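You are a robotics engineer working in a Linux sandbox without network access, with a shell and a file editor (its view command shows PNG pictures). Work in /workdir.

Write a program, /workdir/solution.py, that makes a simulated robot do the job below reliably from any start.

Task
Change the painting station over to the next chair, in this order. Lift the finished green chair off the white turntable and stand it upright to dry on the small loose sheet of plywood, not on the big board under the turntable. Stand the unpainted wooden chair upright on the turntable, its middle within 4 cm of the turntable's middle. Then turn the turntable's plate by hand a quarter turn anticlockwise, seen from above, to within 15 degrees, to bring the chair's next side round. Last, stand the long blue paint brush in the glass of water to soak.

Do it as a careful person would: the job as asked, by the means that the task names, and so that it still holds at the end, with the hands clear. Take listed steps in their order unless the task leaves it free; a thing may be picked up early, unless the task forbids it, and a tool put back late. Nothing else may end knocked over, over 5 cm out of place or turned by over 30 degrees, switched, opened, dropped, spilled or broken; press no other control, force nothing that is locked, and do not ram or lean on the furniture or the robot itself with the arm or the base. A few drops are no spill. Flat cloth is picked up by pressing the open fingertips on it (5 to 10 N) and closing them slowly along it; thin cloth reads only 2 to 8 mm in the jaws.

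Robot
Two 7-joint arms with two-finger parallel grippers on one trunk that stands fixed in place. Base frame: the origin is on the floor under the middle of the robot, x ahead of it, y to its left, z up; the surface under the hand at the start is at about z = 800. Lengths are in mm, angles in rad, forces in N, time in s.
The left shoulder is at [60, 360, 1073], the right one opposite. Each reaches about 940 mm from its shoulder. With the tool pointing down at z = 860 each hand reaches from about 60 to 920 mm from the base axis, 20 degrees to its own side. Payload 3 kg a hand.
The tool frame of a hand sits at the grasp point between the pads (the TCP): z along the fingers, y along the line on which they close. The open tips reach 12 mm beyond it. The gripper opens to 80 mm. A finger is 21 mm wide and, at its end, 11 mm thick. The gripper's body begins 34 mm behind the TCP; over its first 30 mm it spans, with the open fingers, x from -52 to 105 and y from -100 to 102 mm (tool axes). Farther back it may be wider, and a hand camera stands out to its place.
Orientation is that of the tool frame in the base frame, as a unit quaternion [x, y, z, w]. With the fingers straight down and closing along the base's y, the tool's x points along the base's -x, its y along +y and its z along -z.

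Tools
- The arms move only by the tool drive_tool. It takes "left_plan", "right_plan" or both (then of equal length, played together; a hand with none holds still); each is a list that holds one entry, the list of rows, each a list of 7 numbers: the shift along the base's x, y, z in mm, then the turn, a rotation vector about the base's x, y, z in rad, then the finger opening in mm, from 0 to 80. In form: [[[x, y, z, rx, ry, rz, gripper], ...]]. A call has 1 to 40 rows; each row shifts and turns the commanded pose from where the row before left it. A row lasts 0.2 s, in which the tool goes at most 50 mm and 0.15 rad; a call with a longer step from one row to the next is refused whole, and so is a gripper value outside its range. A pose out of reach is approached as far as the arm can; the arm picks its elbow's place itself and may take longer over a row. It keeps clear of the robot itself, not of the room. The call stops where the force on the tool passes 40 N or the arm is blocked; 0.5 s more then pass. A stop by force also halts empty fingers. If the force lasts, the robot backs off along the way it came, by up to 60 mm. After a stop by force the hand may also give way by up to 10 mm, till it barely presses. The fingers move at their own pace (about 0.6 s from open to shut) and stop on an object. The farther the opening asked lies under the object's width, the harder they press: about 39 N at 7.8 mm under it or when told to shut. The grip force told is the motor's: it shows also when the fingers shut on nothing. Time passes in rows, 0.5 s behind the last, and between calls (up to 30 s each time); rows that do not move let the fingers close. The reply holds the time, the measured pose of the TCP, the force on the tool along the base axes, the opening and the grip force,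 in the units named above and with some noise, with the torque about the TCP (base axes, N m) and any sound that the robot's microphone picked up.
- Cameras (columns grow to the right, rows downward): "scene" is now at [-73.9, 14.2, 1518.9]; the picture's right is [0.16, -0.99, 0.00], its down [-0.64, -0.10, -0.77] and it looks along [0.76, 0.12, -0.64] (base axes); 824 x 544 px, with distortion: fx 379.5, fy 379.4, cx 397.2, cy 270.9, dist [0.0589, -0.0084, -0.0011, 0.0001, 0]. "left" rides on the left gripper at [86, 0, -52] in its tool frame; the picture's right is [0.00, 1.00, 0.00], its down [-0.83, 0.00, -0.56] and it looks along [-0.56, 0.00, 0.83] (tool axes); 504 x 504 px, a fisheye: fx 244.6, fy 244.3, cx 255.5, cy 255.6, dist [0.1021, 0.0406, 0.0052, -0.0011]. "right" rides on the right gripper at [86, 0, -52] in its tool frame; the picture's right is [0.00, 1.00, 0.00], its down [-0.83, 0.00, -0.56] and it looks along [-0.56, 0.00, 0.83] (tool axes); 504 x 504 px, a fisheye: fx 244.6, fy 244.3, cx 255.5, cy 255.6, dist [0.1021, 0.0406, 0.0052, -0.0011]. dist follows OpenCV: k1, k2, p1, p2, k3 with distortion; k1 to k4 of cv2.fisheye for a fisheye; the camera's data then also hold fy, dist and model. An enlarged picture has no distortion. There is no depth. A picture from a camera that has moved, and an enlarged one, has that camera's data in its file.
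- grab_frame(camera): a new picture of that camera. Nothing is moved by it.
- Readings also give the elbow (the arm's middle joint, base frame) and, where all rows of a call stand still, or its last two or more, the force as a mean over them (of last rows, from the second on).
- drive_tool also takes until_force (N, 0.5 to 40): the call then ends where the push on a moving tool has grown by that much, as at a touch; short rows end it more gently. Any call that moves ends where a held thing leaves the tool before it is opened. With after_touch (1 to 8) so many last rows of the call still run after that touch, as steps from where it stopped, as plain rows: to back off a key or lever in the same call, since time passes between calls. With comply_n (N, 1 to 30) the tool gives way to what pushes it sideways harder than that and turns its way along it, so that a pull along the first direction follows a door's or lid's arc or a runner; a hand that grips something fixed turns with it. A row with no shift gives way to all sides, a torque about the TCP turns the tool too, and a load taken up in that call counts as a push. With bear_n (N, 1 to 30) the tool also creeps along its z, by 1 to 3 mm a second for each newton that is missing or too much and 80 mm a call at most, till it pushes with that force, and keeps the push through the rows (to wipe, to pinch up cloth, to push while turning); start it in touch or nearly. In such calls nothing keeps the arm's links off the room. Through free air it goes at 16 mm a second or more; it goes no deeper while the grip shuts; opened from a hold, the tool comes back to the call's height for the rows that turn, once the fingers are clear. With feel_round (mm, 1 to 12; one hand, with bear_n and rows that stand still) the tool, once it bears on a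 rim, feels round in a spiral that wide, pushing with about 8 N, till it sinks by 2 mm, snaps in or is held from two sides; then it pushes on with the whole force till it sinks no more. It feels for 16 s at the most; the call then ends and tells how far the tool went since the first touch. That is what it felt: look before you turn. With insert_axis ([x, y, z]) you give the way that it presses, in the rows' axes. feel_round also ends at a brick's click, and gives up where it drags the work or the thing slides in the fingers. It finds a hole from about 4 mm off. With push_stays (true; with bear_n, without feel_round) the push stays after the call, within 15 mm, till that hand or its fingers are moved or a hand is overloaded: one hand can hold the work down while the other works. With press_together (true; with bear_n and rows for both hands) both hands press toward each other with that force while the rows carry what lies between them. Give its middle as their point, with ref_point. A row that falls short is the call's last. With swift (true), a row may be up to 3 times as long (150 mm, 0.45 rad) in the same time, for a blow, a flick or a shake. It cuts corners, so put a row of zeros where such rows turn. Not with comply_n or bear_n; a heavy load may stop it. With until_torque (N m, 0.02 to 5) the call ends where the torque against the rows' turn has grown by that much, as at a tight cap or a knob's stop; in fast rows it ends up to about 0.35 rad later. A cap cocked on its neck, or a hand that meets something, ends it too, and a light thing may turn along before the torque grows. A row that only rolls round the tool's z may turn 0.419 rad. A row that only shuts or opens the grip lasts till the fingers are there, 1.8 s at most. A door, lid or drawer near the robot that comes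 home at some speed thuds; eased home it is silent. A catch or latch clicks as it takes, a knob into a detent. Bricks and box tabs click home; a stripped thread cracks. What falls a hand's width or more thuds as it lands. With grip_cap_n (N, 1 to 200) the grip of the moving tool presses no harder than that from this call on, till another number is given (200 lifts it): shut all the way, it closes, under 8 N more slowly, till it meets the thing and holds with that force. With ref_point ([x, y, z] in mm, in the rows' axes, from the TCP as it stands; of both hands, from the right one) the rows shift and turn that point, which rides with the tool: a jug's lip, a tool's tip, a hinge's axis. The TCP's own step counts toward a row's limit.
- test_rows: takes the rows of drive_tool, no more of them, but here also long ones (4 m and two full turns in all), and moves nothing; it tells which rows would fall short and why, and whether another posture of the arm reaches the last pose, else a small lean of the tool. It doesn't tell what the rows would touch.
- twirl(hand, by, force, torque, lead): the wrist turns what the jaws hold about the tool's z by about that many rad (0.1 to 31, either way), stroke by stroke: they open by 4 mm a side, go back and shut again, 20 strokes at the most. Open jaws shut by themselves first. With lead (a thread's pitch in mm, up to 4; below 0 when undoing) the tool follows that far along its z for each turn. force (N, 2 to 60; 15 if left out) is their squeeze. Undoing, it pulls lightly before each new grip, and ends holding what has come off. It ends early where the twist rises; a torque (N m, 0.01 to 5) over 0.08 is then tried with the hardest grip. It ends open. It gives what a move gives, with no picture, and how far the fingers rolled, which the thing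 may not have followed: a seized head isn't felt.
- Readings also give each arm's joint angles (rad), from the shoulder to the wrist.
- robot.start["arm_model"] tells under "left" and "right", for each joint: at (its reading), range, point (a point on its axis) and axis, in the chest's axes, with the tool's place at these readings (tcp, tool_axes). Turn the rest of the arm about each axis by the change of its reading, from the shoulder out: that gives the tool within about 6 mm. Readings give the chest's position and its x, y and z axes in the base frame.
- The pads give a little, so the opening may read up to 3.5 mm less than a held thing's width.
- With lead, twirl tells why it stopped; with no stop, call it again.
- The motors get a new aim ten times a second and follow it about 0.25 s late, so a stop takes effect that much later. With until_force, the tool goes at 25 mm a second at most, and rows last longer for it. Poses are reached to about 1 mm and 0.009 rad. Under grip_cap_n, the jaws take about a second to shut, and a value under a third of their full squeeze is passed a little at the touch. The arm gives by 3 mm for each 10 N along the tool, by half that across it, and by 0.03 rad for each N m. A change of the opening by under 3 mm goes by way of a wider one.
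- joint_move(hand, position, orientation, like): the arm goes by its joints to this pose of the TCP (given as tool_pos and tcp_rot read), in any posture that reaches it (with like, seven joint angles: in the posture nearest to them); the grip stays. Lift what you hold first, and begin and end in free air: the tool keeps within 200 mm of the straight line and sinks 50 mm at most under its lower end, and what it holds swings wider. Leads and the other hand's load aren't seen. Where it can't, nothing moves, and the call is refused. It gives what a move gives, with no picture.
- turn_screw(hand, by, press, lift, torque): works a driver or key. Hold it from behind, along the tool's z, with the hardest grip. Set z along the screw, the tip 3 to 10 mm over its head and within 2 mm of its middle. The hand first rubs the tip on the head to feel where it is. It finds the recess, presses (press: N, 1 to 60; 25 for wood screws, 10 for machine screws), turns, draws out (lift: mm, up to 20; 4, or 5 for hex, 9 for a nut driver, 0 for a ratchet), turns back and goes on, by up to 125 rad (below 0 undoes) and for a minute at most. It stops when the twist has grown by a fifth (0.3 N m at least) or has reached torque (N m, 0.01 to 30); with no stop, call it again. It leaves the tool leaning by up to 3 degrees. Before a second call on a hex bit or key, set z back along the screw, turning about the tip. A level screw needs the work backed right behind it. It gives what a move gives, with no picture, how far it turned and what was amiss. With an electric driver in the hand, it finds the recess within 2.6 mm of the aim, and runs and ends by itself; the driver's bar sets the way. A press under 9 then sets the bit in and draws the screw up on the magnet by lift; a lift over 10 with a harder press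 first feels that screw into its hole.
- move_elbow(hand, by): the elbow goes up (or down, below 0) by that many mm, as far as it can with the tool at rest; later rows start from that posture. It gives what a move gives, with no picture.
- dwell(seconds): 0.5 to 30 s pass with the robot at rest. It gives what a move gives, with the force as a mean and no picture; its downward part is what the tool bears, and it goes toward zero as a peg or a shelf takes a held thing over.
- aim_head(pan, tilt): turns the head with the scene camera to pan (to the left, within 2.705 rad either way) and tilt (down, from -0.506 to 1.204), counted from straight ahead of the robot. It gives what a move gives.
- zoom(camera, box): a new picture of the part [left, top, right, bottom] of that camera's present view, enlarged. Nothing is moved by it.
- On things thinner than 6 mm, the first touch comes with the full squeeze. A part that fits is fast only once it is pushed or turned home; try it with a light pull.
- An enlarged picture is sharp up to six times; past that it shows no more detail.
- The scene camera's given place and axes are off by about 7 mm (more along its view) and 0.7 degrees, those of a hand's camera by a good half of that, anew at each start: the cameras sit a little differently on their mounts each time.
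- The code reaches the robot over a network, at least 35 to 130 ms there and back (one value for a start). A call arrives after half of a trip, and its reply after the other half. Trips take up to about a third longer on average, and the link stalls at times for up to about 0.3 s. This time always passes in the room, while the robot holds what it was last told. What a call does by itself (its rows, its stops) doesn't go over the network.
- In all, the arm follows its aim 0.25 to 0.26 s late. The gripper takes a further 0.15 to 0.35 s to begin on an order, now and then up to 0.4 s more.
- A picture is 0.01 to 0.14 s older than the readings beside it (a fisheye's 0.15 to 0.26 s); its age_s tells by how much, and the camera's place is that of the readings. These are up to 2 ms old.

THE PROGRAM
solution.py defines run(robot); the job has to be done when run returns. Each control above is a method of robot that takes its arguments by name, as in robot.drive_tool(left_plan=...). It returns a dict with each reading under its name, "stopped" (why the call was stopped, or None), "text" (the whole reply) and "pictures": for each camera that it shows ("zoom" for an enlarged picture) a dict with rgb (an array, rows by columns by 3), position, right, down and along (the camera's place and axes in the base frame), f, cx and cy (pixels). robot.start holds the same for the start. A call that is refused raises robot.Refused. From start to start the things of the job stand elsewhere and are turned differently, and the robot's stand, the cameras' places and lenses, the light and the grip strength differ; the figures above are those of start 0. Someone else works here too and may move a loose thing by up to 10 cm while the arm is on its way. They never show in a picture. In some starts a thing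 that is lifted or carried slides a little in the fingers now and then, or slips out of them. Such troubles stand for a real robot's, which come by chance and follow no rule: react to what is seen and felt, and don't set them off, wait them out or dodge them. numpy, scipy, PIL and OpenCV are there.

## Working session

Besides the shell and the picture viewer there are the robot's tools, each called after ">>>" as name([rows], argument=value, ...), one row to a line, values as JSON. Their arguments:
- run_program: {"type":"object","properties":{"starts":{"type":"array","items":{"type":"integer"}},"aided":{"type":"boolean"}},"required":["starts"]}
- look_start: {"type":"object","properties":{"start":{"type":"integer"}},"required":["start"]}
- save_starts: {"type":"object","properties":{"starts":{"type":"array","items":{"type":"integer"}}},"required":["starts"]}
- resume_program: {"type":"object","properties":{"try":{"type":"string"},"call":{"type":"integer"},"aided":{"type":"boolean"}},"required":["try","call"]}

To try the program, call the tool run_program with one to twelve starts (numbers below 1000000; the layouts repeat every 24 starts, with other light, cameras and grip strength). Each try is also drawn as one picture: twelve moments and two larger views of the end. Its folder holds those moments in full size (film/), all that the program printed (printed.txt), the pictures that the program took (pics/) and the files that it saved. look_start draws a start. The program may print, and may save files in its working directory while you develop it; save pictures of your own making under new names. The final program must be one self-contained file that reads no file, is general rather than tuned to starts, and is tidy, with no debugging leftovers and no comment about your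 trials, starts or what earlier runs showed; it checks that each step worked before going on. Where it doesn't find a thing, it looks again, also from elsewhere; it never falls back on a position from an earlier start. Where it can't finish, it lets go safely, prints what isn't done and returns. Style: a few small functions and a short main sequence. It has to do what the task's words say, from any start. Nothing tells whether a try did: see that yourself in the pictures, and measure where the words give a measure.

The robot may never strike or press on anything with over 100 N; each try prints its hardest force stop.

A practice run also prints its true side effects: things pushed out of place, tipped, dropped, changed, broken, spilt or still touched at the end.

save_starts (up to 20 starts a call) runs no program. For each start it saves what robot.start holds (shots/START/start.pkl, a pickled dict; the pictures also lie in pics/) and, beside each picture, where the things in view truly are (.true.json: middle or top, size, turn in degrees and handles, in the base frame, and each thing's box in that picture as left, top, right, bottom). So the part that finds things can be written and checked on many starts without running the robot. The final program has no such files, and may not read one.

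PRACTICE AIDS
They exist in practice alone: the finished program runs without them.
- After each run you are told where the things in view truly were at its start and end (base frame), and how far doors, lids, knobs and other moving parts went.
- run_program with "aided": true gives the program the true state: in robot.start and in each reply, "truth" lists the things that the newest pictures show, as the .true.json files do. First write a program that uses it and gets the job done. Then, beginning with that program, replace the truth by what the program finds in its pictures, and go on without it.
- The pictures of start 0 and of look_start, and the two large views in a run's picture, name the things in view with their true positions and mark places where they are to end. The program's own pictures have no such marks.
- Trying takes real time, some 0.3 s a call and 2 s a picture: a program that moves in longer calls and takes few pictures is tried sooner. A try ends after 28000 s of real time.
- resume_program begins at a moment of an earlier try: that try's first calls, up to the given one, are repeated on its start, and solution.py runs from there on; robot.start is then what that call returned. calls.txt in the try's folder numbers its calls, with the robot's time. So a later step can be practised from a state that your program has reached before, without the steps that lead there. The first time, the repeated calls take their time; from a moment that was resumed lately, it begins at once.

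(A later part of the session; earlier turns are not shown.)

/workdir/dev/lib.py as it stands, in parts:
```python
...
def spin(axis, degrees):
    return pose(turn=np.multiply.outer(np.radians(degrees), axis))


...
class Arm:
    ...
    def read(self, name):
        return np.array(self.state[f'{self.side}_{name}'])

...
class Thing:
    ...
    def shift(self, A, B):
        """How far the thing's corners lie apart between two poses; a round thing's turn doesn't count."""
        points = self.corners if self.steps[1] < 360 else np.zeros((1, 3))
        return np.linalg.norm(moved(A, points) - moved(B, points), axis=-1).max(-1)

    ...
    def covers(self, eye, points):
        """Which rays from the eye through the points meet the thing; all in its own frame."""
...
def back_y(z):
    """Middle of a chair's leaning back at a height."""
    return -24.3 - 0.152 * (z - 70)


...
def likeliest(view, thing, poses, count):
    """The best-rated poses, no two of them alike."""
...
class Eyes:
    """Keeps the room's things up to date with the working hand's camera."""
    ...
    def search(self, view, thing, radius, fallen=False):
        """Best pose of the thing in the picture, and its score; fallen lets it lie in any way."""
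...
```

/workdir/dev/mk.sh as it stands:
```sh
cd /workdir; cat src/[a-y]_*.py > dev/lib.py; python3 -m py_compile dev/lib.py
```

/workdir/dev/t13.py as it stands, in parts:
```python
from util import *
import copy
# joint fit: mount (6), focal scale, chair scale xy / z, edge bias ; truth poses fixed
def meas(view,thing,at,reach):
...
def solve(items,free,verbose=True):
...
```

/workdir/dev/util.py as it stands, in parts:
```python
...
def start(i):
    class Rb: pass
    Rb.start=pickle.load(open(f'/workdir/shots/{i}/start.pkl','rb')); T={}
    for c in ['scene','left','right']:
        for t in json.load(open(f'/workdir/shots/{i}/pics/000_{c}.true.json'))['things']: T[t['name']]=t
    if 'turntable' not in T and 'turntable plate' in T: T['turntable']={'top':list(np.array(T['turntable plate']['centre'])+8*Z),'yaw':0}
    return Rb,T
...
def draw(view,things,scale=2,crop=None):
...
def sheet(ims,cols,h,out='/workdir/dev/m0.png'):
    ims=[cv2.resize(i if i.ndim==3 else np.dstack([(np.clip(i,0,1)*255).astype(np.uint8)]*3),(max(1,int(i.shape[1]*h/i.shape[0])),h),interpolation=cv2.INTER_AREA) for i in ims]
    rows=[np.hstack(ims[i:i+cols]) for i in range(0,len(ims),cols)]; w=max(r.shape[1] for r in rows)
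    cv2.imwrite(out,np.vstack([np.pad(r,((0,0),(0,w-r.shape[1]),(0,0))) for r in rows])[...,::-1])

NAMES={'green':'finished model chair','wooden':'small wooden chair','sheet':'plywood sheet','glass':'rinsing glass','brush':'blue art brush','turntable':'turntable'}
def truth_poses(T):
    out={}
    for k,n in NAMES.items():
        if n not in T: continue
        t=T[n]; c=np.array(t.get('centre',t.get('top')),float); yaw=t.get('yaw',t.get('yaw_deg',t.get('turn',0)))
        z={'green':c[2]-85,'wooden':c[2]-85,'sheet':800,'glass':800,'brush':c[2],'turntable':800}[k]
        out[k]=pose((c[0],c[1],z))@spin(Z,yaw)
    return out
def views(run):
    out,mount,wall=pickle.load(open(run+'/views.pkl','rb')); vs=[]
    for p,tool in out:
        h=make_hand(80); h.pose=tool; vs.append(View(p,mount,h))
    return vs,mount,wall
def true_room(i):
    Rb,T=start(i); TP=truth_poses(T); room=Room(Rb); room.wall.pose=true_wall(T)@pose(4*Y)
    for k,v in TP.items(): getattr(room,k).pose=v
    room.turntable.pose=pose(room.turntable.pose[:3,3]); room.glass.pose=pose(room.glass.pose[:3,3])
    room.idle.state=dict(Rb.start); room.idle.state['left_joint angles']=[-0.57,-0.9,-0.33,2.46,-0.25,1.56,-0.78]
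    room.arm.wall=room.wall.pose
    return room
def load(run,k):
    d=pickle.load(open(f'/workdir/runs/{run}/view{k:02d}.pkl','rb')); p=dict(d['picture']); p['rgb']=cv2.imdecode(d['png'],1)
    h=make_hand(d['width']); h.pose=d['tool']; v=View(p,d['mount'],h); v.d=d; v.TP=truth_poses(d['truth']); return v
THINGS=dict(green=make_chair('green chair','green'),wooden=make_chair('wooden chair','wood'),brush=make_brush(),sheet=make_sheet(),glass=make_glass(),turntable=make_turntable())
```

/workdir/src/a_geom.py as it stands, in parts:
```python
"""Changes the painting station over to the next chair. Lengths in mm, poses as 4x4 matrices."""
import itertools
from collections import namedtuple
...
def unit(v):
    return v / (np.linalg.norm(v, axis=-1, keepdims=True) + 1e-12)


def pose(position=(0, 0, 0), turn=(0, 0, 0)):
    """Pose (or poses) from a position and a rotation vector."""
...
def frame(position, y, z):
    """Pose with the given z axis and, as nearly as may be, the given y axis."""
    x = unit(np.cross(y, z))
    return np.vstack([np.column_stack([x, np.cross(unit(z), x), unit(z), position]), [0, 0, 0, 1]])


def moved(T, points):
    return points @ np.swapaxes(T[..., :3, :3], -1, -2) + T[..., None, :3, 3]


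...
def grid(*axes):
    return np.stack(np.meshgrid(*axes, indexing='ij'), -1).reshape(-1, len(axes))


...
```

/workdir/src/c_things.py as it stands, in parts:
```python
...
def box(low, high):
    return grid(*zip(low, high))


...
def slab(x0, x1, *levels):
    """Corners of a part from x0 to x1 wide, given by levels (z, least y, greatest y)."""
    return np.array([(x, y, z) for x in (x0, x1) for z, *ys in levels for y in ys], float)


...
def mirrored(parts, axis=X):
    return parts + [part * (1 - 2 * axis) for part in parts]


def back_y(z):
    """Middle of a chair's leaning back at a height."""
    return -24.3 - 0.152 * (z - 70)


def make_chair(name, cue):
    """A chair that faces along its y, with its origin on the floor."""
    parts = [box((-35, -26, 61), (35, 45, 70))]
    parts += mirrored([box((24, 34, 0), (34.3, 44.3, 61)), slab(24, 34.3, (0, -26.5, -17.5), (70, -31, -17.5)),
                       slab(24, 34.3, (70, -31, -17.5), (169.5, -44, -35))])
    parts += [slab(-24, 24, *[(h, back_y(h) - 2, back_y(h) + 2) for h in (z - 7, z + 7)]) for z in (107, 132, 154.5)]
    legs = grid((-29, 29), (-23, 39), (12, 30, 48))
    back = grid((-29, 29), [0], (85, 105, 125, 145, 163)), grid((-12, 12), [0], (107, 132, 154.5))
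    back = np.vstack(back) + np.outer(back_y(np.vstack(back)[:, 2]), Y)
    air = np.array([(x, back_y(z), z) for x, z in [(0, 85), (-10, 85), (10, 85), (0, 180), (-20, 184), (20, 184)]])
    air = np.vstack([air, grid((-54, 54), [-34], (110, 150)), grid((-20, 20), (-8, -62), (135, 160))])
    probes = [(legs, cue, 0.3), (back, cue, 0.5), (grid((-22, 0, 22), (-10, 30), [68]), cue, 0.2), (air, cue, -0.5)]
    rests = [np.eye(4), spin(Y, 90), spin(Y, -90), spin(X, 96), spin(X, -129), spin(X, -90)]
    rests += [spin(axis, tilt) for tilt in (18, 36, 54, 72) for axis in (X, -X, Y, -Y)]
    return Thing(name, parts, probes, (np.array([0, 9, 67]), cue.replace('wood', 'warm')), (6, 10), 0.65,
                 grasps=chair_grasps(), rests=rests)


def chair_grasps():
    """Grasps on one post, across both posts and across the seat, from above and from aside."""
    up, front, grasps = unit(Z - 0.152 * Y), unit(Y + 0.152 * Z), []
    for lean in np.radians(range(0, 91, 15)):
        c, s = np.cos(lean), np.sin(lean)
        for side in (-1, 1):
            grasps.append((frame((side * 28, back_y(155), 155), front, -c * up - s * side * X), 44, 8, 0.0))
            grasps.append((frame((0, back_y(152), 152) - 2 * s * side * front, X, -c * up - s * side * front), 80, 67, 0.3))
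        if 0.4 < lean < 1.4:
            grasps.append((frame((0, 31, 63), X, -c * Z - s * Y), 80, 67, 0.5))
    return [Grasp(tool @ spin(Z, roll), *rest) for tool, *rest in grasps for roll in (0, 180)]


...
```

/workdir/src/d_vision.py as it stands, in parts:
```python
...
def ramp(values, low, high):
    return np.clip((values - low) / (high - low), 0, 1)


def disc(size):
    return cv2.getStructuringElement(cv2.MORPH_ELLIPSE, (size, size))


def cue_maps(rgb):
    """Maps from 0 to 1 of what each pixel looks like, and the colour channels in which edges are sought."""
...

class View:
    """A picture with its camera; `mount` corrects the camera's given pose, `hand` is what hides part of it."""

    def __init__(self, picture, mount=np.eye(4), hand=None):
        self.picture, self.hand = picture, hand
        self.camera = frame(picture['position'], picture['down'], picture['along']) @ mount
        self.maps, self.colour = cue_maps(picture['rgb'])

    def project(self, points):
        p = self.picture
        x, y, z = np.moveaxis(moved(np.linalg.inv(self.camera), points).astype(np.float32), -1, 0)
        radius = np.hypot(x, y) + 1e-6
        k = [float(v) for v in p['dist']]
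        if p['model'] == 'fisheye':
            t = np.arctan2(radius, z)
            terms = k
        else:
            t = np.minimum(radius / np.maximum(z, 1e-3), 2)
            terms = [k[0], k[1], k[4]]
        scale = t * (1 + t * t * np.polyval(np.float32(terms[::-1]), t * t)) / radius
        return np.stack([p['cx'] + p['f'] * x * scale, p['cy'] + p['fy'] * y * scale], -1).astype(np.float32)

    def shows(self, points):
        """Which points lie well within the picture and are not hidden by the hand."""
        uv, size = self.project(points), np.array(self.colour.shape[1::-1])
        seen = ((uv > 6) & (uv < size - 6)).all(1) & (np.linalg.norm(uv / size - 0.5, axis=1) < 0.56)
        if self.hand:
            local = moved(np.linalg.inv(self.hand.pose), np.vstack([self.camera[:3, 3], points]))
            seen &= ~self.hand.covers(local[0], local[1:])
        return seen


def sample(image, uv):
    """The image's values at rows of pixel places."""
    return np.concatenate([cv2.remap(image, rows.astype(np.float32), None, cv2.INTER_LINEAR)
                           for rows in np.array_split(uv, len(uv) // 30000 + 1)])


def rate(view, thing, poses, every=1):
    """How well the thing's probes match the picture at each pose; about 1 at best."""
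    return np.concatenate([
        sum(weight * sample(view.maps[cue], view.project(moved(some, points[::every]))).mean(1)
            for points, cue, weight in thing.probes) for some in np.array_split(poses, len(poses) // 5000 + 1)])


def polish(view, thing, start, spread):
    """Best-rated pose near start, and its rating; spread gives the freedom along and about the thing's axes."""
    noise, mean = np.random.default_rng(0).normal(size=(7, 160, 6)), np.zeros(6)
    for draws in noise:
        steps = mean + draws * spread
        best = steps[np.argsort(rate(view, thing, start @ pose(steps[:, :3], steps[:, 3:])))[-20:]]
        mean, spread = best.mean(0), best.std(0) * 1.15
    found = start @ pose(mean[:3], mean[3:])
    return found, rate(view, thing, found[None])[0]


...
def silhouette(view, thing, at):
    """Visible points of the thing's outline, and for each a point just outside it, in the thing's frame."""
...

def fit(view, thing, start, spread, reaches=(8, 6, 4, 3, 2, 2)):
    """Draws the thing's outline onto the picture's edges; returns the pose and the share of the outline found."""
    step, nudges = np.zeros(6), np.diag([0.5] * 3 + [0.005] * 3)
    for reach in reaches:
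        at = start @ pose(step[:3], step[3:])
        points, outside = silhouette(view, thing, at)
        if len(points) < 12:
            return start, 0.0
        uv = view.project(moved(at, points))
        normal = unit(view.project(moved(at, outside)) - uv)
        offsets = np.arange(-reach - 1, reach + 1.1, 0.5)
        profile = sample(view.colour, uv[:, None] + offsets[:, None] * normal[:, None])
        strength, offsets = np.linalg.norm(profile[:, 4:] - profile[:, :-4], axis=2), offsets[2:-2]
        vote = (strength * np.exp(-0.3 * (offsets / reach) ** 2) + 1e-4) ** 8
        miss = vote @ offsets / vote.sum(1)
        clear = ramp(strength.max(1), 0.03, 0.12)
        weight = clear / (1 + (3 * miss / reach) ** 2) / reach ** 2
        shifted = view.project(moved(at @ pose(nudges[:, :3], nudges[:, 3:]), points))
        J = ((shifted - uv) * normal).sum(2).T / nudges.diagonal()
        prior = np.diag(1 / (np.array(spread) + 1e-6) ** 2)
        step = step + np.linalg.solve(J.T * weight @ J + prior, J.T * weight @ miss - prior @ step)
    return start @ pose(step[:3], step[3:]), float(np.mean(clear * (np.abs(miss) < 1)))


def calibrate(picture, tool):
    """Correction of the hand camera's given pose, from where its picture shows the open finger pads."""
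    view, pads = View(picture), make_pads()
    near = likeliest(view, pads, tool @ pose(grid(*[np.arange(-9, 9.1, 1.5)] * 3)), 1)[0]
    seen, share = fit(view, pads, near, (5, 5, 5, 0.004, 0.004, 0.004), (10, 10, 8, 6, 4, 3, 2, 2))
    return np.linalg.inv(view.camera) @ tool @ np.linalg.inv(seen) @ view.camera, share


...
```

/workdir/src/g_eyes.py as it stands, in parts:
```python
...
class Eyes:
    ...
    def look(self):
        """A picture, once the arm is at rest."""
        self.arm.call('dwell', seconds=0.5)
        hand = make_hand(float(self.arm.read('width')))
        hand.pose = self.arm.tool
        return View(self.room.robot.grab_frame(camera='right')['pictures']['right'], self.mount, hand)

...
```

View /workdir/dev/m0.png

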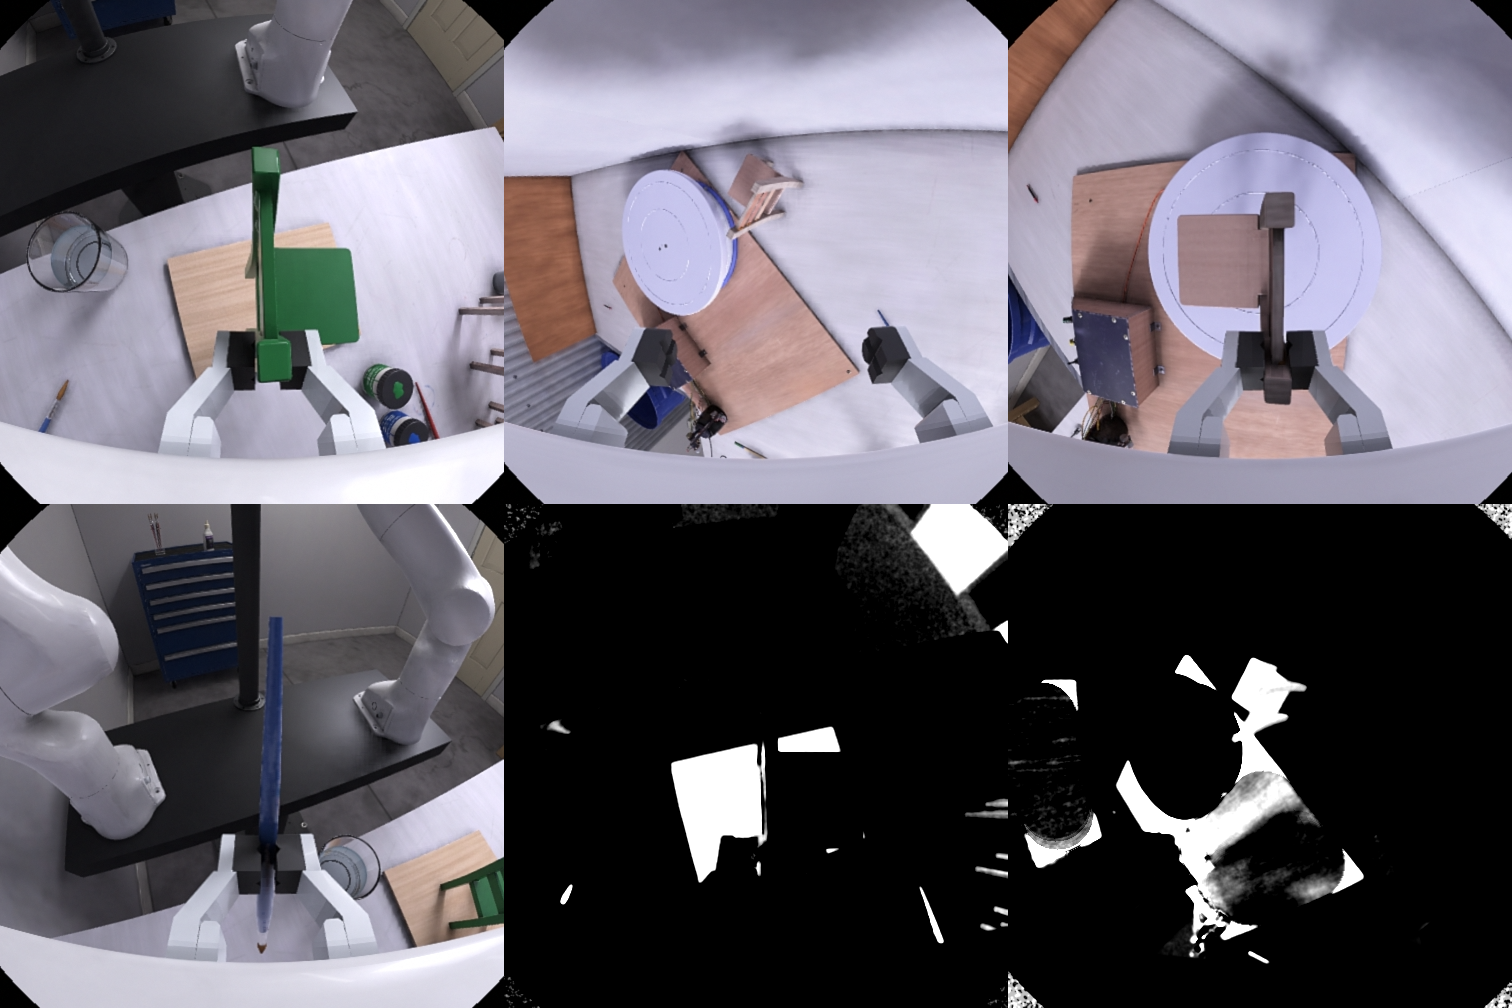

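```bash
cd /workdir; cp -r src src_v1; python3 - <<'E'
import re
p='src/d_vision.py'; s=open(p).read()
a=s.index('class View:'); b=s.index('def sample(')
s=s[:a]+'''class View:
    """A hand camera's picture; `mount` corrects the camera's given pose, `clear` marks the pixels that tell."""

    def __init__(self, picture, mount=np.eye(4)):
        self.picture, (self.maps, self.colour) = picture, cue_maps(picture['rgb'])
        self.camera = frame(picture['position'], picture['down'], picture['along']) @ mount
        self.centre, self.focal = np.float32([[picture['cx'], picture['cy']], [picture['f'], picture['fy']]])
        size = self.colour.shape[:2]
        off = np.abs(np.indices(size).T / size - 0.5).T
        self.clear = np.float32((off.max(0) < 0.488) & (np.hypot(*off) < 0.56))

    def bend(self, angle):
        """The fisheye's radius in the picture, in focal lengths, for rays at these angles."""
        return angle * np.polyval(np.float32([*self.picture['dist'][::-1], 1]), angle * angle)

    def project(self, points):
        local = moved(np.linalg.inv(self.camera), points).astype(np.float32)
        radius = np.hypot(local[..., 0], local[..., 1]) + 1e-6
        return self.centre + self.focal * local[..., :2] * (self.bend(np.arctan2(radius, local[..., 2])) / radius)[..., None]

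    def past(self, *things):
        """The same view without the pixels that the things cover."""
        rows, columns = self.clear.shape
        flat = (grid(np.arange(1, rows, 3), np.arange(1, columns, 3))[:, ::-1] - self.centre) / self.focal
        angles = np.linspace(0, 1.6, 50)
        angle = np.interp(np.linalg.norm(flat, axis=1, keepdims=True), self.bend(angles), angles)
        rays, hidden = np.c_[unit(flat) * np.sin(angle), np.cos(angle)], np.zeros(len(flat), bool)
        for thing in things:
            camera = np.linalg.solve(thing.pose, self.camera)
            hidden |= thing.covers(camera[:3, 3], moved(camera, rays))
        hidden = cv2.resize(np.uint8(hidden).reshape(len(range(1, rows, 3)), -1), (columns, rows))
        view = copy.copy(self)
        view.clear = self.clear * (1 - cv2.dilate(hidden, disc(5)))
        return view

    def shows(self, points):
        return sample(self.clear, self.project(points[:, None]))[:, 0] > 0.5


'''+s[b:]
a=s.index('def rate('); b=s.index('def polish(')
s=s[:a]+'''def rate(view, thing, poses, every=1):
    """How well the thing's probes match the picture at each pose; about 1 at best."""
    if len(poses) > 5000:
        return np.concatenate([rate(view, thing, half, every) for half in np.array_split(poses, 2)])
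    total = 0.0
    for points, cue, weight in thing.probes:
        uv = view.project(moved(poses, points[::every]))
        clear = sample(view.clear, uv)
        total = total + weight * (sample(view.maps[cue], uv) * clear).mean(1) / (0.25 + 0.75 * clear.mean(1))
    return total


'''+s[b:]
a=s.index('def fit('); b=s.index('def calibrate(')
s=s[:a]+'''def fit(view, thing, start, spread, pivot=np.eye(4), reaches=(8, 6, 4, 3, 2, 2)):
    """Draws the thing's outline onto the picture's edges; returns the pose and the share of the outline found.

    spread: the freedom along and about the axes of the pivot, a frame on the thing; reaches: pixels searched.
    """
    def changed(by):
        return start @ pivot @ pose(by[..., :3], by[..., 3:]) @ np.linalg.inv(pivot)

    step, nudges = np.zeros(6), np.diag([0.5] * 3 + [0.005] * 3)
    for reach in reaches:
        at = changed(step)
        points, outside = silhouette(view, thing, at)
        if len(points) < 12:
            return start, 0.0
        uv = view.project(moved(at, points))
        normal = unit(view.project(moved(at, outside)) - uv)
        offsets = np.arange(-reach - 1, reach + 1.1, 0.5)
        profile = sample(view.colour, uv[:, None] + offsets[:, None] * normal[:, None])
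        strength, offsets = np.linalg.norm(profile[:, 4:] - profile[:, :-4], axis=2), offsets[2:-2]
        vote = (strength * np.exp(-0.3 * (offsets / reach) ** 2) + 1e-4) ** 8
        miss = vote @ offsets / vote.sum(1)
        clear = ramp(strength.max(1), 0.03, 0.12)
        weight = clear / (1 + (3 * miss / reach) ** 2) / reach ** 2
        J = ((view.project(moved(changed(step + nudges), points)) - uv) * normal).sum(2).T / nudges.diagonal()
        prior = np.diag(1 / (np.array(spread) + 1e-6) ** 2)
        step = step + np.linalg.solve(J.T * weight @ J + prior, J.T * weight @ miss - prior @ step)
    return changed(step), float(np.mean(clear * (np.abs(miss) < 1)))


'''+s[b:]
s=s.replace("(5, 5, 5, 0.004, 0.004, 0.004), (10, 10","(5, 5, 5, 0.004, 0.004, 0.004), reaches=(10, 10")
open(p,'w').write(s)
p='src/a_geom.py'; s=open(p).read(); s=s.replace('import itertools','import copy\nimport itertools'); open(p,'w').write(s)
p='src/g_eyes.py'; s=open(p).read()
s=s.replace("['pictures']['right'], self.mount, hand)","['pictures']['right'], self.mount).past(hand)"); open(p,'w').write(s)
p='dev/util.py'; s=open(p).read()
s=s.replace("vs.append(View(p,mount,h))","vs.append(View(p,mount).past(h))").replace("v=View(p,d['mount'],h)","v=View(p,d['mount']).past(h)"); open(p,'w').write(s)
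E
sh dev/mk.sh; cd dev; cat > t14.py <<'E'
from util import *
ims=[]
for k in (5,6,12,13):
    v=load('008_start4',k); th=THINGS['green' if k<8 else 'wooden']; th.pose=v.TP['green' if k<8 else 'wooden']
    im=draw(v,[(th,th.pose)],2); t0=time.time(); c=v.past(th).clear; print(time.time()-t0)
    im[cv2.resize(v.clear,None,fx=2,fy=2)<.5]//=2; ims.append(im[150:850,150:850])
sheet(ims,2,700)
print([ (i,start(i)[1]['small wooden chair']['centre'][2]) for i in range(24) if 'small wooden chair' in start(i)[1]])
E
python3 t14.py
```

```text
0.10093808174133301
0.08445954322814941
0.09372782707214355
0.08656859397888184
[(0, 885.0), (1, 885.0), (2, 885.0), (3, 885.0), (4, 885.0), (5, 885.0), (6, 885.0), (7, 885.0), (8, 885.0), (9, 885.0), (10, 885.0), (11, 885.0), (12, 885.0), (13, 885.0), (14, 885.0), (15, 885.0), (16, 885.0), (17, 885.0), (18, 885.0), (19, 885.0), (20, 885.0), (21, 885.0), (22, 885.0), (23, 885.0)]
```

View /workdir/dev/m0.png

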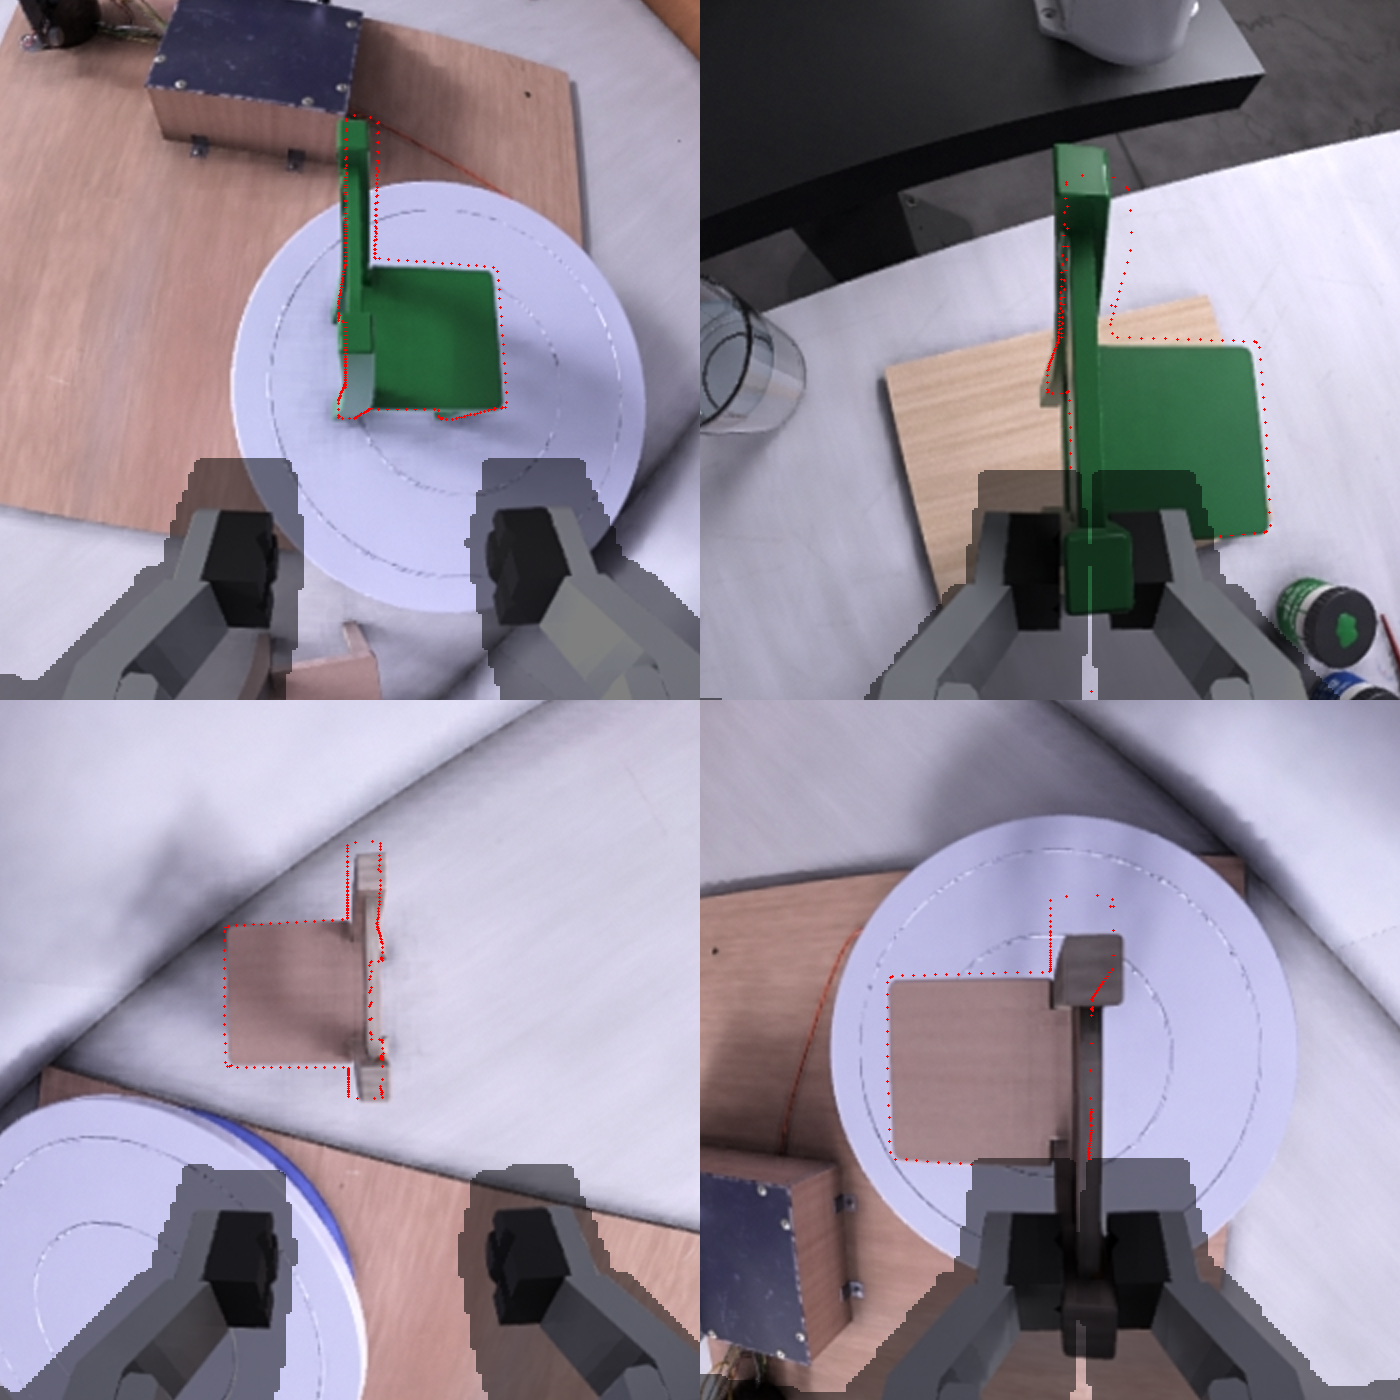

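```bash
cd /workdir/dev; cat > t15.py <<'E'
from util import *
exec(open('t13.py').read().split('def solve')[0].split('import copy')[1])
def deform(p,g):
    x,y,z=p.T; up=np.maximum(z-70,0)/100; dn=np.maximum(61-z,0)/61; post=(np.abs(x)>23.5)&(z>70.5); rail=(~post)&(z>70.5); seat=(z>=60.9)&(z<=70.1)
    mid=y-back_y(z); leg=z<60.9
    dx=np.sign(x)*(post*(g[0]*(np.abs(x)>29)+g[1]*(np.abs(x)<29))+seat*g[2]+leg*g[3])
    dy=post*up*(g[4]*(mid>0)+g[5]*(mid<=0))+post*(1-up)*(g[13]*(mid>0)+g[14]*(mid<=0))+rail*g[6]+seat*(y>40)*g[7]+leg*dn*(y<0)*g[8]+leg*(y>0)*g[12]
    dz=post*up*g[9]+rail*g[10]+seat*g[11]
    return p+np.c_[dx,dy,dz]
names='postOutX postInX seatX legX topFrontY topBackY railY seatFrontY backFootY topZ railZ seatZ frontLegY lowFrontY lowBackY'.split(); G=len(names)
items=[]
for k in range(1,20):
    v=load('008_start4',k)
    for n in ('green','wooden','sheet'):
        if n in v.TP and k not in (6,) and not (k==13 and n!='wooden'): items.append((0,v,THINGS[n],v.TP[n]))
for j,i in enumerate((0,2,6,14,23)):
    TP=truth_poses(start(i)[1]); vs,_,_=views(f'../runs/007_start{i}')
    items+=[(j+1,v,THINGS[n],TP[n]) for v in vs for n in ('green','wooden','sheet') if v.shows(moved(TP[n],THINGS[n].corners)).mean()>.8]
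for _,v,_,_ in items: v.c0=v.camera.copy()
x=np.zeros(G+36)
def setup(j,v,x): m=x[G+6*j:G+6*j+6]; v.camera=v.c0@pose(m[:3],m[3:]/300)
import copy
for reach in (10,8,6,6,4,4,3,3,2,2):
    M=[]
    for j,v,th,at in items:
        setup(j,v,x); points,outside=silhouette(v,th,at)
        if len(points)<20: continue
        D=(lambda p,g:deform(p,g)) if 'chair' in th.name else (lambda p,g:p)
        d=D(points,x[:G])-points
        uv=v.project(moved(at,points+d)); normal=unit(v.project(moved(at,outside+d))-uv)
        offsets=np.arange(-reach-1,reach+1.1,.5)
        prof=sample(v.colour,uv[:,None]+offsets[:,None]*normal[:,None])
        st=np.linalg.norm(prof[:,4:]-prof[:,:-4],axis=2); offsets=offsets[2:-2]
        vote=(st*np.exp(-.3*(offsets/reach)**2)+1e-4)**8; miss=vote@offsets/vote.sum(1)
        w=ramp(st.max(1),.03,.12)/(1+(3*miss/reach)**2)
        M.append((j,v,D,at,points,uv+miss[:,None]*normal,normal,w))
    def res(x):
        out=[]
        for j,v,D,at,p,t,n,w in M:
            setup(j,v,x); out.append(np.sqrt(w)*(((v.project(moved(at,D(p,x[:G])))-t)*n).sum(1)))
        return np.concatenate(out)
    r=res(x); J=np.array([(res(x+e*.3)-r)/.3 for e in np.eye(len(x))]).T
    x-=np.linalg.solve(J.T@J+.3*np.eye(len(x)),J.T@r+.3*x)
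    print(reach,r.std().round(3),np.mean(np.concatenate([m[-1] for m in M])).round(3))
print(dict(zip(names,x[:G].round(1).tolist()))); print(x[G:].reshape(-1,6))
E
OMP_NUM_THREADS=1 python3 t15.py
```

```text
10 1.455 0.719
8 1.121 0.779
6 0.875 0.775
6 0.862 0.779
4 0.634 0.738
4 0.622 0.745
3 0.503 0.705
3 0.495 0.71
2 0.362 0.653
2 0.36 0.656
{'postOutX': -1.4, 'postInX': -0.1, 'seatX': -1.2, 'legX': -0.6, 'topFrontY': -2.2, 'topBackY': -1.2, 'railY': -1.1, 'seatFrontY': -2.0, 'backFootY': -2.4, 'topZ': -2.3, 'railZ': -1.6, 'seatZ': -0.8, 'frontLegY': -2.6, 'lowFrontY': -2.7, 'lowBackY': -0.3}
[[-0.31 -1.56 -0.46 -1.12  0.93  1.16]
 [-0.81 -1.78  0.47 -0.24  1.91  0.04]
 [ 2.26 -1.4  -0.69  0.47 -1.62 -0.63]
 [-1.06  1.71  0.99  2.12  1.7   1.55]
 [ 2.11  0.82 -0.47  0.03 -1.51  0.58]
 [ 0.63 -0.16 -0.94 -0.49  0.42  1.29]]
```

```bash
cd /workdir; python3 - <<'E'
p='src/c_things.py'; s=open(p).read()
a=s.index('def back_y'); b=s.index('    air = np.array')
s=s[:a]+'''def back_y(z):
    """Middle of a chair's leaning back at a height."""
    return -25.7 - 0.158 * (z - 70)


def make_chair(name, cue):
    """A chair that faces along its y, with its origin on the floor."""
    parts = [box((-34, -28, 60.5), (34, 43, 69.5))]
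    parts += mirrored([box((24, 31.5, 0), (33.5, 41.5, 60.5)), slab(24, 33.3, (0, -29, -20), (69.5, -31.2, -20.2)),
                       slab(24, 33, (69.5, -31.2, -20.2), (167, -45.2, -37))])
    rails = (105.5, 130.5, 153)
    parts += [slab(-24, 24, *[(h, back_y(h) - 2, back_y(h) + 2) for h in (z - 7, z + 7)]) for z in rails]
    legs = grid((-28.5, 28.5), (-25, 36.5), (12, 30, 48))
    back = np.vstack([grid((-28.5, 28.5), [0], (85, 105, 125, 145, 162)), grid((-12, 12), [0], rails)])
    back += np.outer(back_y(back[:, 2]), Y)
'''+s[b:]
s=s.replace("unit(Z - 0.152 * Y), unit(Y + 0.152 * Z)","unit(Z - 0.158 * Y), unit(Y + 0.158 * Z)")
s=s.replace("frame((side * 28, back_y(155), 155)","frame((side * 28, back_y(153), 153)").replace("frame((0, back_y(152), 152)","frame((0, back_y(150), 150)").replace("frame((0, 31, 63)","frame((0, 29, 63)")
s=s.replace("(np.array([0, 9, 67])","(np.array([0, 8, 67])")
open(p,'w').write(s)
E
sh dev/mk.sh; cd dev; sed -i 's/seat=(z>=60.9)&(z<=70.1)/seat=(z>=60.4)\&(z<=69.6)/; s/z>70.5/z>69.7/g; s/leg=z<60.9/leg=z<60.4/' t15.py; OMP_NUM_THREADS=1 python3 t15.py | tail -8
```

```text
2 0.357 0.667
{'postOutX': -0.0, 'postInX': -0.2, 'seatX': -0.3, 'legX': -0.0, 'topFrontY': -0.3, 'topBackY': -0.1, 'railY': 0.2, 'seatFrontY': -0.1, 'backFootY': 0.3, 'topZ': 0.3, 'railZ': -0.0, 'seatZ': -0.1, 'frontLegY': 0.2, 'lowFrontY': 0.1, 'lowBackY': 0.4}
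[[-0.36 -1.29 -0.45 -0.9   1.    1.14]
 [-0.85 -1.47  0.3  -0.2   1.91 -0.01]
 [ 2.15 -2.06 -0.35  0.08 -1.58 -0.81]
 [-0.86  2.3   0.65  2.35  1.62  1.37]
 [ 2.37  0.83 -0.75 -0.01 -1.57  0.51]
 [ 0.91  0.04 -1.21 -0.39  0.24  1.25]]
```

```bash
cd /workdir; cat > src/e_find.py <<'E'
def resting(view, thing, spots, rest):
    """Poses in which the thing could lie that way on the spots, as far as the picture allows."""
    heart, cue = thing.heart or (np.zeros(3), None)
    centres = spots + (max(0.0, -moved(rest, thing.corners)[:, 2].min()) + rest[2, :3] @ heart) * Z
    if cue and len(centres):
        hidden = ~view.shows(centres) & (len(spots) < 1500)
        centres = centres[hidden | (sample(view.maps[cue], view.project(centres[:, None]))[:, 0] > 0.15)]
    turns = spin(Z, np.arange(0, 360, thing.steps[1])) @ rest @ pose(-heart)
    return (pose(centres)[:, None] @ turns).reshape(-1, 4, 4) if len(centres) else turns[:0]


def match(view, thing, start, spread, pivot=np.eye(4)):
    """The pose to which the outline is drawn from start, and its score."""
    at, share = fit(view, thing, start, spread, pivot)
    return at, (share + rate(view, thing, at[None])[0]) / 2


def best_of(sightings):
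    return max(sightings, key=lambda sighting: sighting[1], default=(None, 0.0))


def settle(view, thing, start):
    """Refines a likely pose and returns it with its score; a level pose stays level."""
    turn = 0.0 if thing.steps[1] == 360 else 0.15
    if not thing.outlined:
        return polish(view, thing, start, np.array([3, 3, 0, 0, 0, turn / 5]))
    return match(view, thing, start, (15, 15, 0, 0, 0, turn) if start[2, 2] > 0.9999 else (10, 10, 10, turn, turn, turn))


def spot(view, thing, poses, count=8):
    """Best pose of the thing in the picture, starting from the likeliest of these, and its score."""
    best = best_of([settle(view, thing, start) for start in (likeliest(view, thing, poses, count) if len(poses) else [])])
    if thing.outlined and best[1] > 0.4:
        nudges = np.concatenate([spin(Z, [-12, 0, 12]), pose(7 * np.array([X, Y, -X, -Y]))])
        best = best_of([best] + [settle(view, thing, best[0] @ nudge) for nudge in nudges])
    return best


E
sh dev/mk.sh; cd dev; cat > bench.py <<'E'
from util import *
def cases():
    for i in (0,2,6,10,14,23):
        room=true_room(i); vs,_,_=views(f'../runs/007_start{i}')
        for k,v in enumerate(vs): yield f'{i}/{k}',room,v,{n:getattr(room,n).pose for n in NAMES}
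    room=true_room(4); TP={n:getattr(room,n).pose for n in NAMES}
    for k in range(1,20):
        v=load('008_start4',k); TP=dict(TP,**{n:p for n,p in v.TP.items() if n in('green','wooden','brush')})
        if k in (6,13,18,19): continue
        yield f'4/{k}',room,v,TP
if __name__=='__main__':
  for n in sys.argv[1].split(','):
    rows=[];fp=[]
    for name,room,v,TP in cases():
        for m,p in TP.items(): getattr(room,m).pose=p
        th=getattr(room,n); eyes=Eyes(room); true=th.pose
        vis=v.shows(moved(true,th.edges[:,0])).mean(); d=np.linalg.norm(true[:3,3]-v.camera[:3,3])
        t0=time.time(); at,sc=eyes.search(v,th,np.inf); dt=time.time()-t0
        err=999 if at is None else min(th.shift(at,true),th.shift(at@spin(Z,180),true) if n=='sheet' else 999)
        if vis>.7 and d<620: rows.append(f'{name}:d{d:.0f} s{sc:.2f} e{err:.0f}'+(f' (true {settle(v,th,true)[1]:.2f})' if err>12 else ''))
        elif err>30: fp.append((round(float(sc),2),name))
    print(n,'|'.join(rows)); print('FP',sorted(fp)[-6:],'t',round(dt,1))
E
(OMP_NUM_THREADS=1 python3 bench.py wooden,sheet,turntable > /tmp/b1 & OMP_NUM_THREADS=1 timeout 560 python3 bench.py green,glass,brush > /tmp/b2; wait); cat /tmp/b1 /tmp/b2
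```

```text
wooden 0/1:d448 s0.85 e3|0/3:d418 s0.95 e4|0/4:d418 s0.95 e4|0/5:d608 s0.89 e4|2/0:d607 s0.85 e3|2/1:d442 s0.86 e3|2/3:d425 s0.85 e4|2/4:d425 s0.85 e4|6/1:d445 s0.92 e4|6/3:d433 s0.85 e2|6/4:d433 s0.84 e2|10/0:d583 s0.87 e3|10/1:d425 s0.86 e1|10/3:d451 s0.86 e5|10/4:d451 s0.86 e5|14/0:d515 s0.75 e2|14/1:d420 s0.84 e1|14/3:d418 s0.87 e2|14/4:d418 s0.87 e2|23/0:d610 s0.91 e3|23/1:d454 s0.88 e1|23/3:d446 s0.89 e4|23/4:d446 s0.88 e4|4/1:d394 s0.78 e11|4/8:d376 s0.79 e1|4/9:d413 s0.75 e1|4/10:d406 s0.88 e1|4/11:d379 s0.83 e1|4/12:d303 s0.75 e1|4/14:d405 s0.85 e2|4/15:d392 s0.86 e3
FP [(0.48, '14/5'), (0.5, '2/2'), (0.5, '4/5'), (0.51, '10/2'), (0.51, '4/7'), (0.65, '4/4')] t 0.7
sheet 0/2:d523 s0.95 e4|2/2:d475 s0.85 e4|6/2:d446 s0.99 e4|10/2:d469 s1.00 e1|14/2:d506 s1.00 e1|23/0:d588 s1.00 e3|23/2:d437 s1.00 e3|4/3:d372 s0.98 e3|4/7:d418 s0.93 e4
FP [(0.55, '23/3'), (0.55, '23/4'), (0.64, '0/5'), (0.64, '4/12'), (0.68, '10/5'), (0.68, '4/15')] t 0.2
turntable 0/1:d610 s0.95 e3|0/3:d490 s0.94 e3|0/4:d490 s0.95 e3|2/1:d568 s0.91 e2|2/3:d440 s0.93 e3|2/4:d440 s0.94 e3|6/1:d576 s0.84 e3|6/3:d466 s0.90 e3|6/4:d466 s0.91 e3|10/1:d543 s1.01 e2|10/3:d429 s0.88 e2|10/4:d429 s0.88 e2|14/1:d537 s0.90 e3|14/3:d445 s0.87 e4|14/4:d445 s0.87 e4|23/1:d572 s0.94 e5|23/3:d444 s0.89 e3|23/4:d444 s0.89 e3|4/1:d504 s0.86 e4|4/4:d398 s0.97 e3|4/5:d380 s0.97 e2|4/8:d446 s1.02 e2|4/9:d534 s1.00 e2|4/11:d449 s0.98 e2|4/14:d479 s1.02 e2|4/15:d468 s0.95 e2
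FP [(0.59, '2/2'), (0.59, '4/16'), (0.59, '6/0'), (0.6, '14/0'), (0.6, '23/5'), (0.61, '0/0')] t 0.4
green 0/1:d540 s0.97 e3|2/1:d545 s0.92 e5|2/3:d383 s0.79 e2|2/4:d383 s0.79 e3|6/1:d581 s0.86 e9|10/1:d545 s0.89 e5|10/3:d393 s0.85 e2|10/4:d393 s0.85 e2|14/1:d471 s0.86 e1|14/3:d346 s0.88 e3|14/4:d346 s0.88 e3|23/1:d561 s0.90 e1|4/1:d426 s0.91 e2|4/4:d309 s0.73 e2|4/5:d292 s0.56 e49 (true 0.71)|4/7:d404 s0.83 e2
FP [(0.19, '6/2'), (0.32, '10/2'), (0.34, '14/0'), (0.66, '6/3'), (0.66, '6/4'), (0.67, '4/16')] t 0.7
glass 0/0:d503 s1.17 e3|0/1:d423 s1.19 e2|0/3:d406 s1.30 e2|0/4:d406 s1.29 e2|0/5:d449 s1.15 e2|2/0:d455 s1.15 e2|2/5:d395 s1.01 e2|6/0:d470 s0.96 e3|6/3:d467 s1.01 e3|6/4:d467 s0.99 e3|6/5:d505 s0.89 e2|10/0:d512 s1.12 e2|10/3:d490 s1.21 e4|10/4:d490 s1.22 e4|10/5:d387 s1.35 e2|14/0:d511 s0.86 e1|14/2:d520 s1.02 e2|14/5:d383 s0.94 e2|23/0:d462 s1.04 e2|23/5:d431 s0.99 e0|4/2:d575 s0.55 e4|4/3:d354 s0.90 e2|4/7:d465 s0.64 e6|4/16:d500 s0.76 e0
FP [(0.42, '2/2'), (0.42, '23/4'), (0.42, '4/5'), (0.46, '2/1'), (0.46, '2/3'), (0.55, '14/1')] t 0.9
brush 0/0:d521 s0.95 e2|0/2:d521 s0.91 e2|0/5:d366 s1.02 e3|2/0:d467 s0.99 e6|2/3:d607 s0.72 e498 (true 0.68)|2/4:d607 s0.72 e784 (true 0.69)|2/5:d356 s0.97 e5|6/0:d489 s0.74 e8|6/2:d545 s0.81 e9|6/5:d388 s0.91 e6|10/0:d424 s0.97 e4|10/3:d578 s0.87 e5|10/4:d578 s0.87 e5|10/5:d478 s0.95 e6|14/0:d522 s0.77 e3|14/2:d527 s0.95 e3|14/5:d395 s1.04 e4|23/0:d477 s0.89 e3|23/3:d580 s0.69 e4|23/4:d581 s0.68 e4|23/5:d358 s1.02 e1|4/2:d435 s0.98 e6|4/10:d496 s0.88 e6|4/11:d477 s0.71 e11|4/16:d344 s1.04 e6|4/17:d167 s1.04 e5
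FP [(0.48, '4/3'), (0.59, '10/1'), (0.61, '4/5'), (0.63, '4/12'), (0.7, '4/4'), (0.74, '4/1')] t 0.8
```

```bash
cd /workdir/dev; cat > t16.py <<'E'
from bench import *
ims=[]
for name,room,v,TP in cases():
    if name in ('2/3','4/1','4/4','4/12','10/1','4/5'):
        for m,p in TP.items(): getattr(room,m).pose=p
        at,sc=Eyes(room).search(v,room.brush,np.inf); print(name,sc,at[:3,3],[round(float(sample(v.maps[c],v.project(moved(at,p))[None]).mean()),2) for p,c,w in room.brush.probes])
        ims.append(draw(v,[(room.brush,at)],1))
sheet(ims,3,504)
E
python3 t16.py
```

```text
2/3 0.72357213 [-130.07 -264.37  804.33] [0.81, 0.41, 0.02, 0.02, 0.0]
10/1 0.59095824 [ 982.53 -778.59  804.33] [0.93, 0.59, 0.52, 1.0, 1.0]
4/1 0.7393733 [ 563.94 -268.56  804.33] [0.85, 0.0, 0.0, 0.0, 0.0]
4/4 0.7042725 [ 589.85 -299.25  804.33] [0.71, 0.0, 0.25, 0.0, 0.0]
4/5 0.6070423 [ 565.44 -269.39  804.33] [0.59, 0.0, 0.0, 0.0, 0.0]
4/12 0.63060075 [ 560.72 -265.97  804.33] [0.58, 0.0, 0.0, 0.0, 0.0]
```

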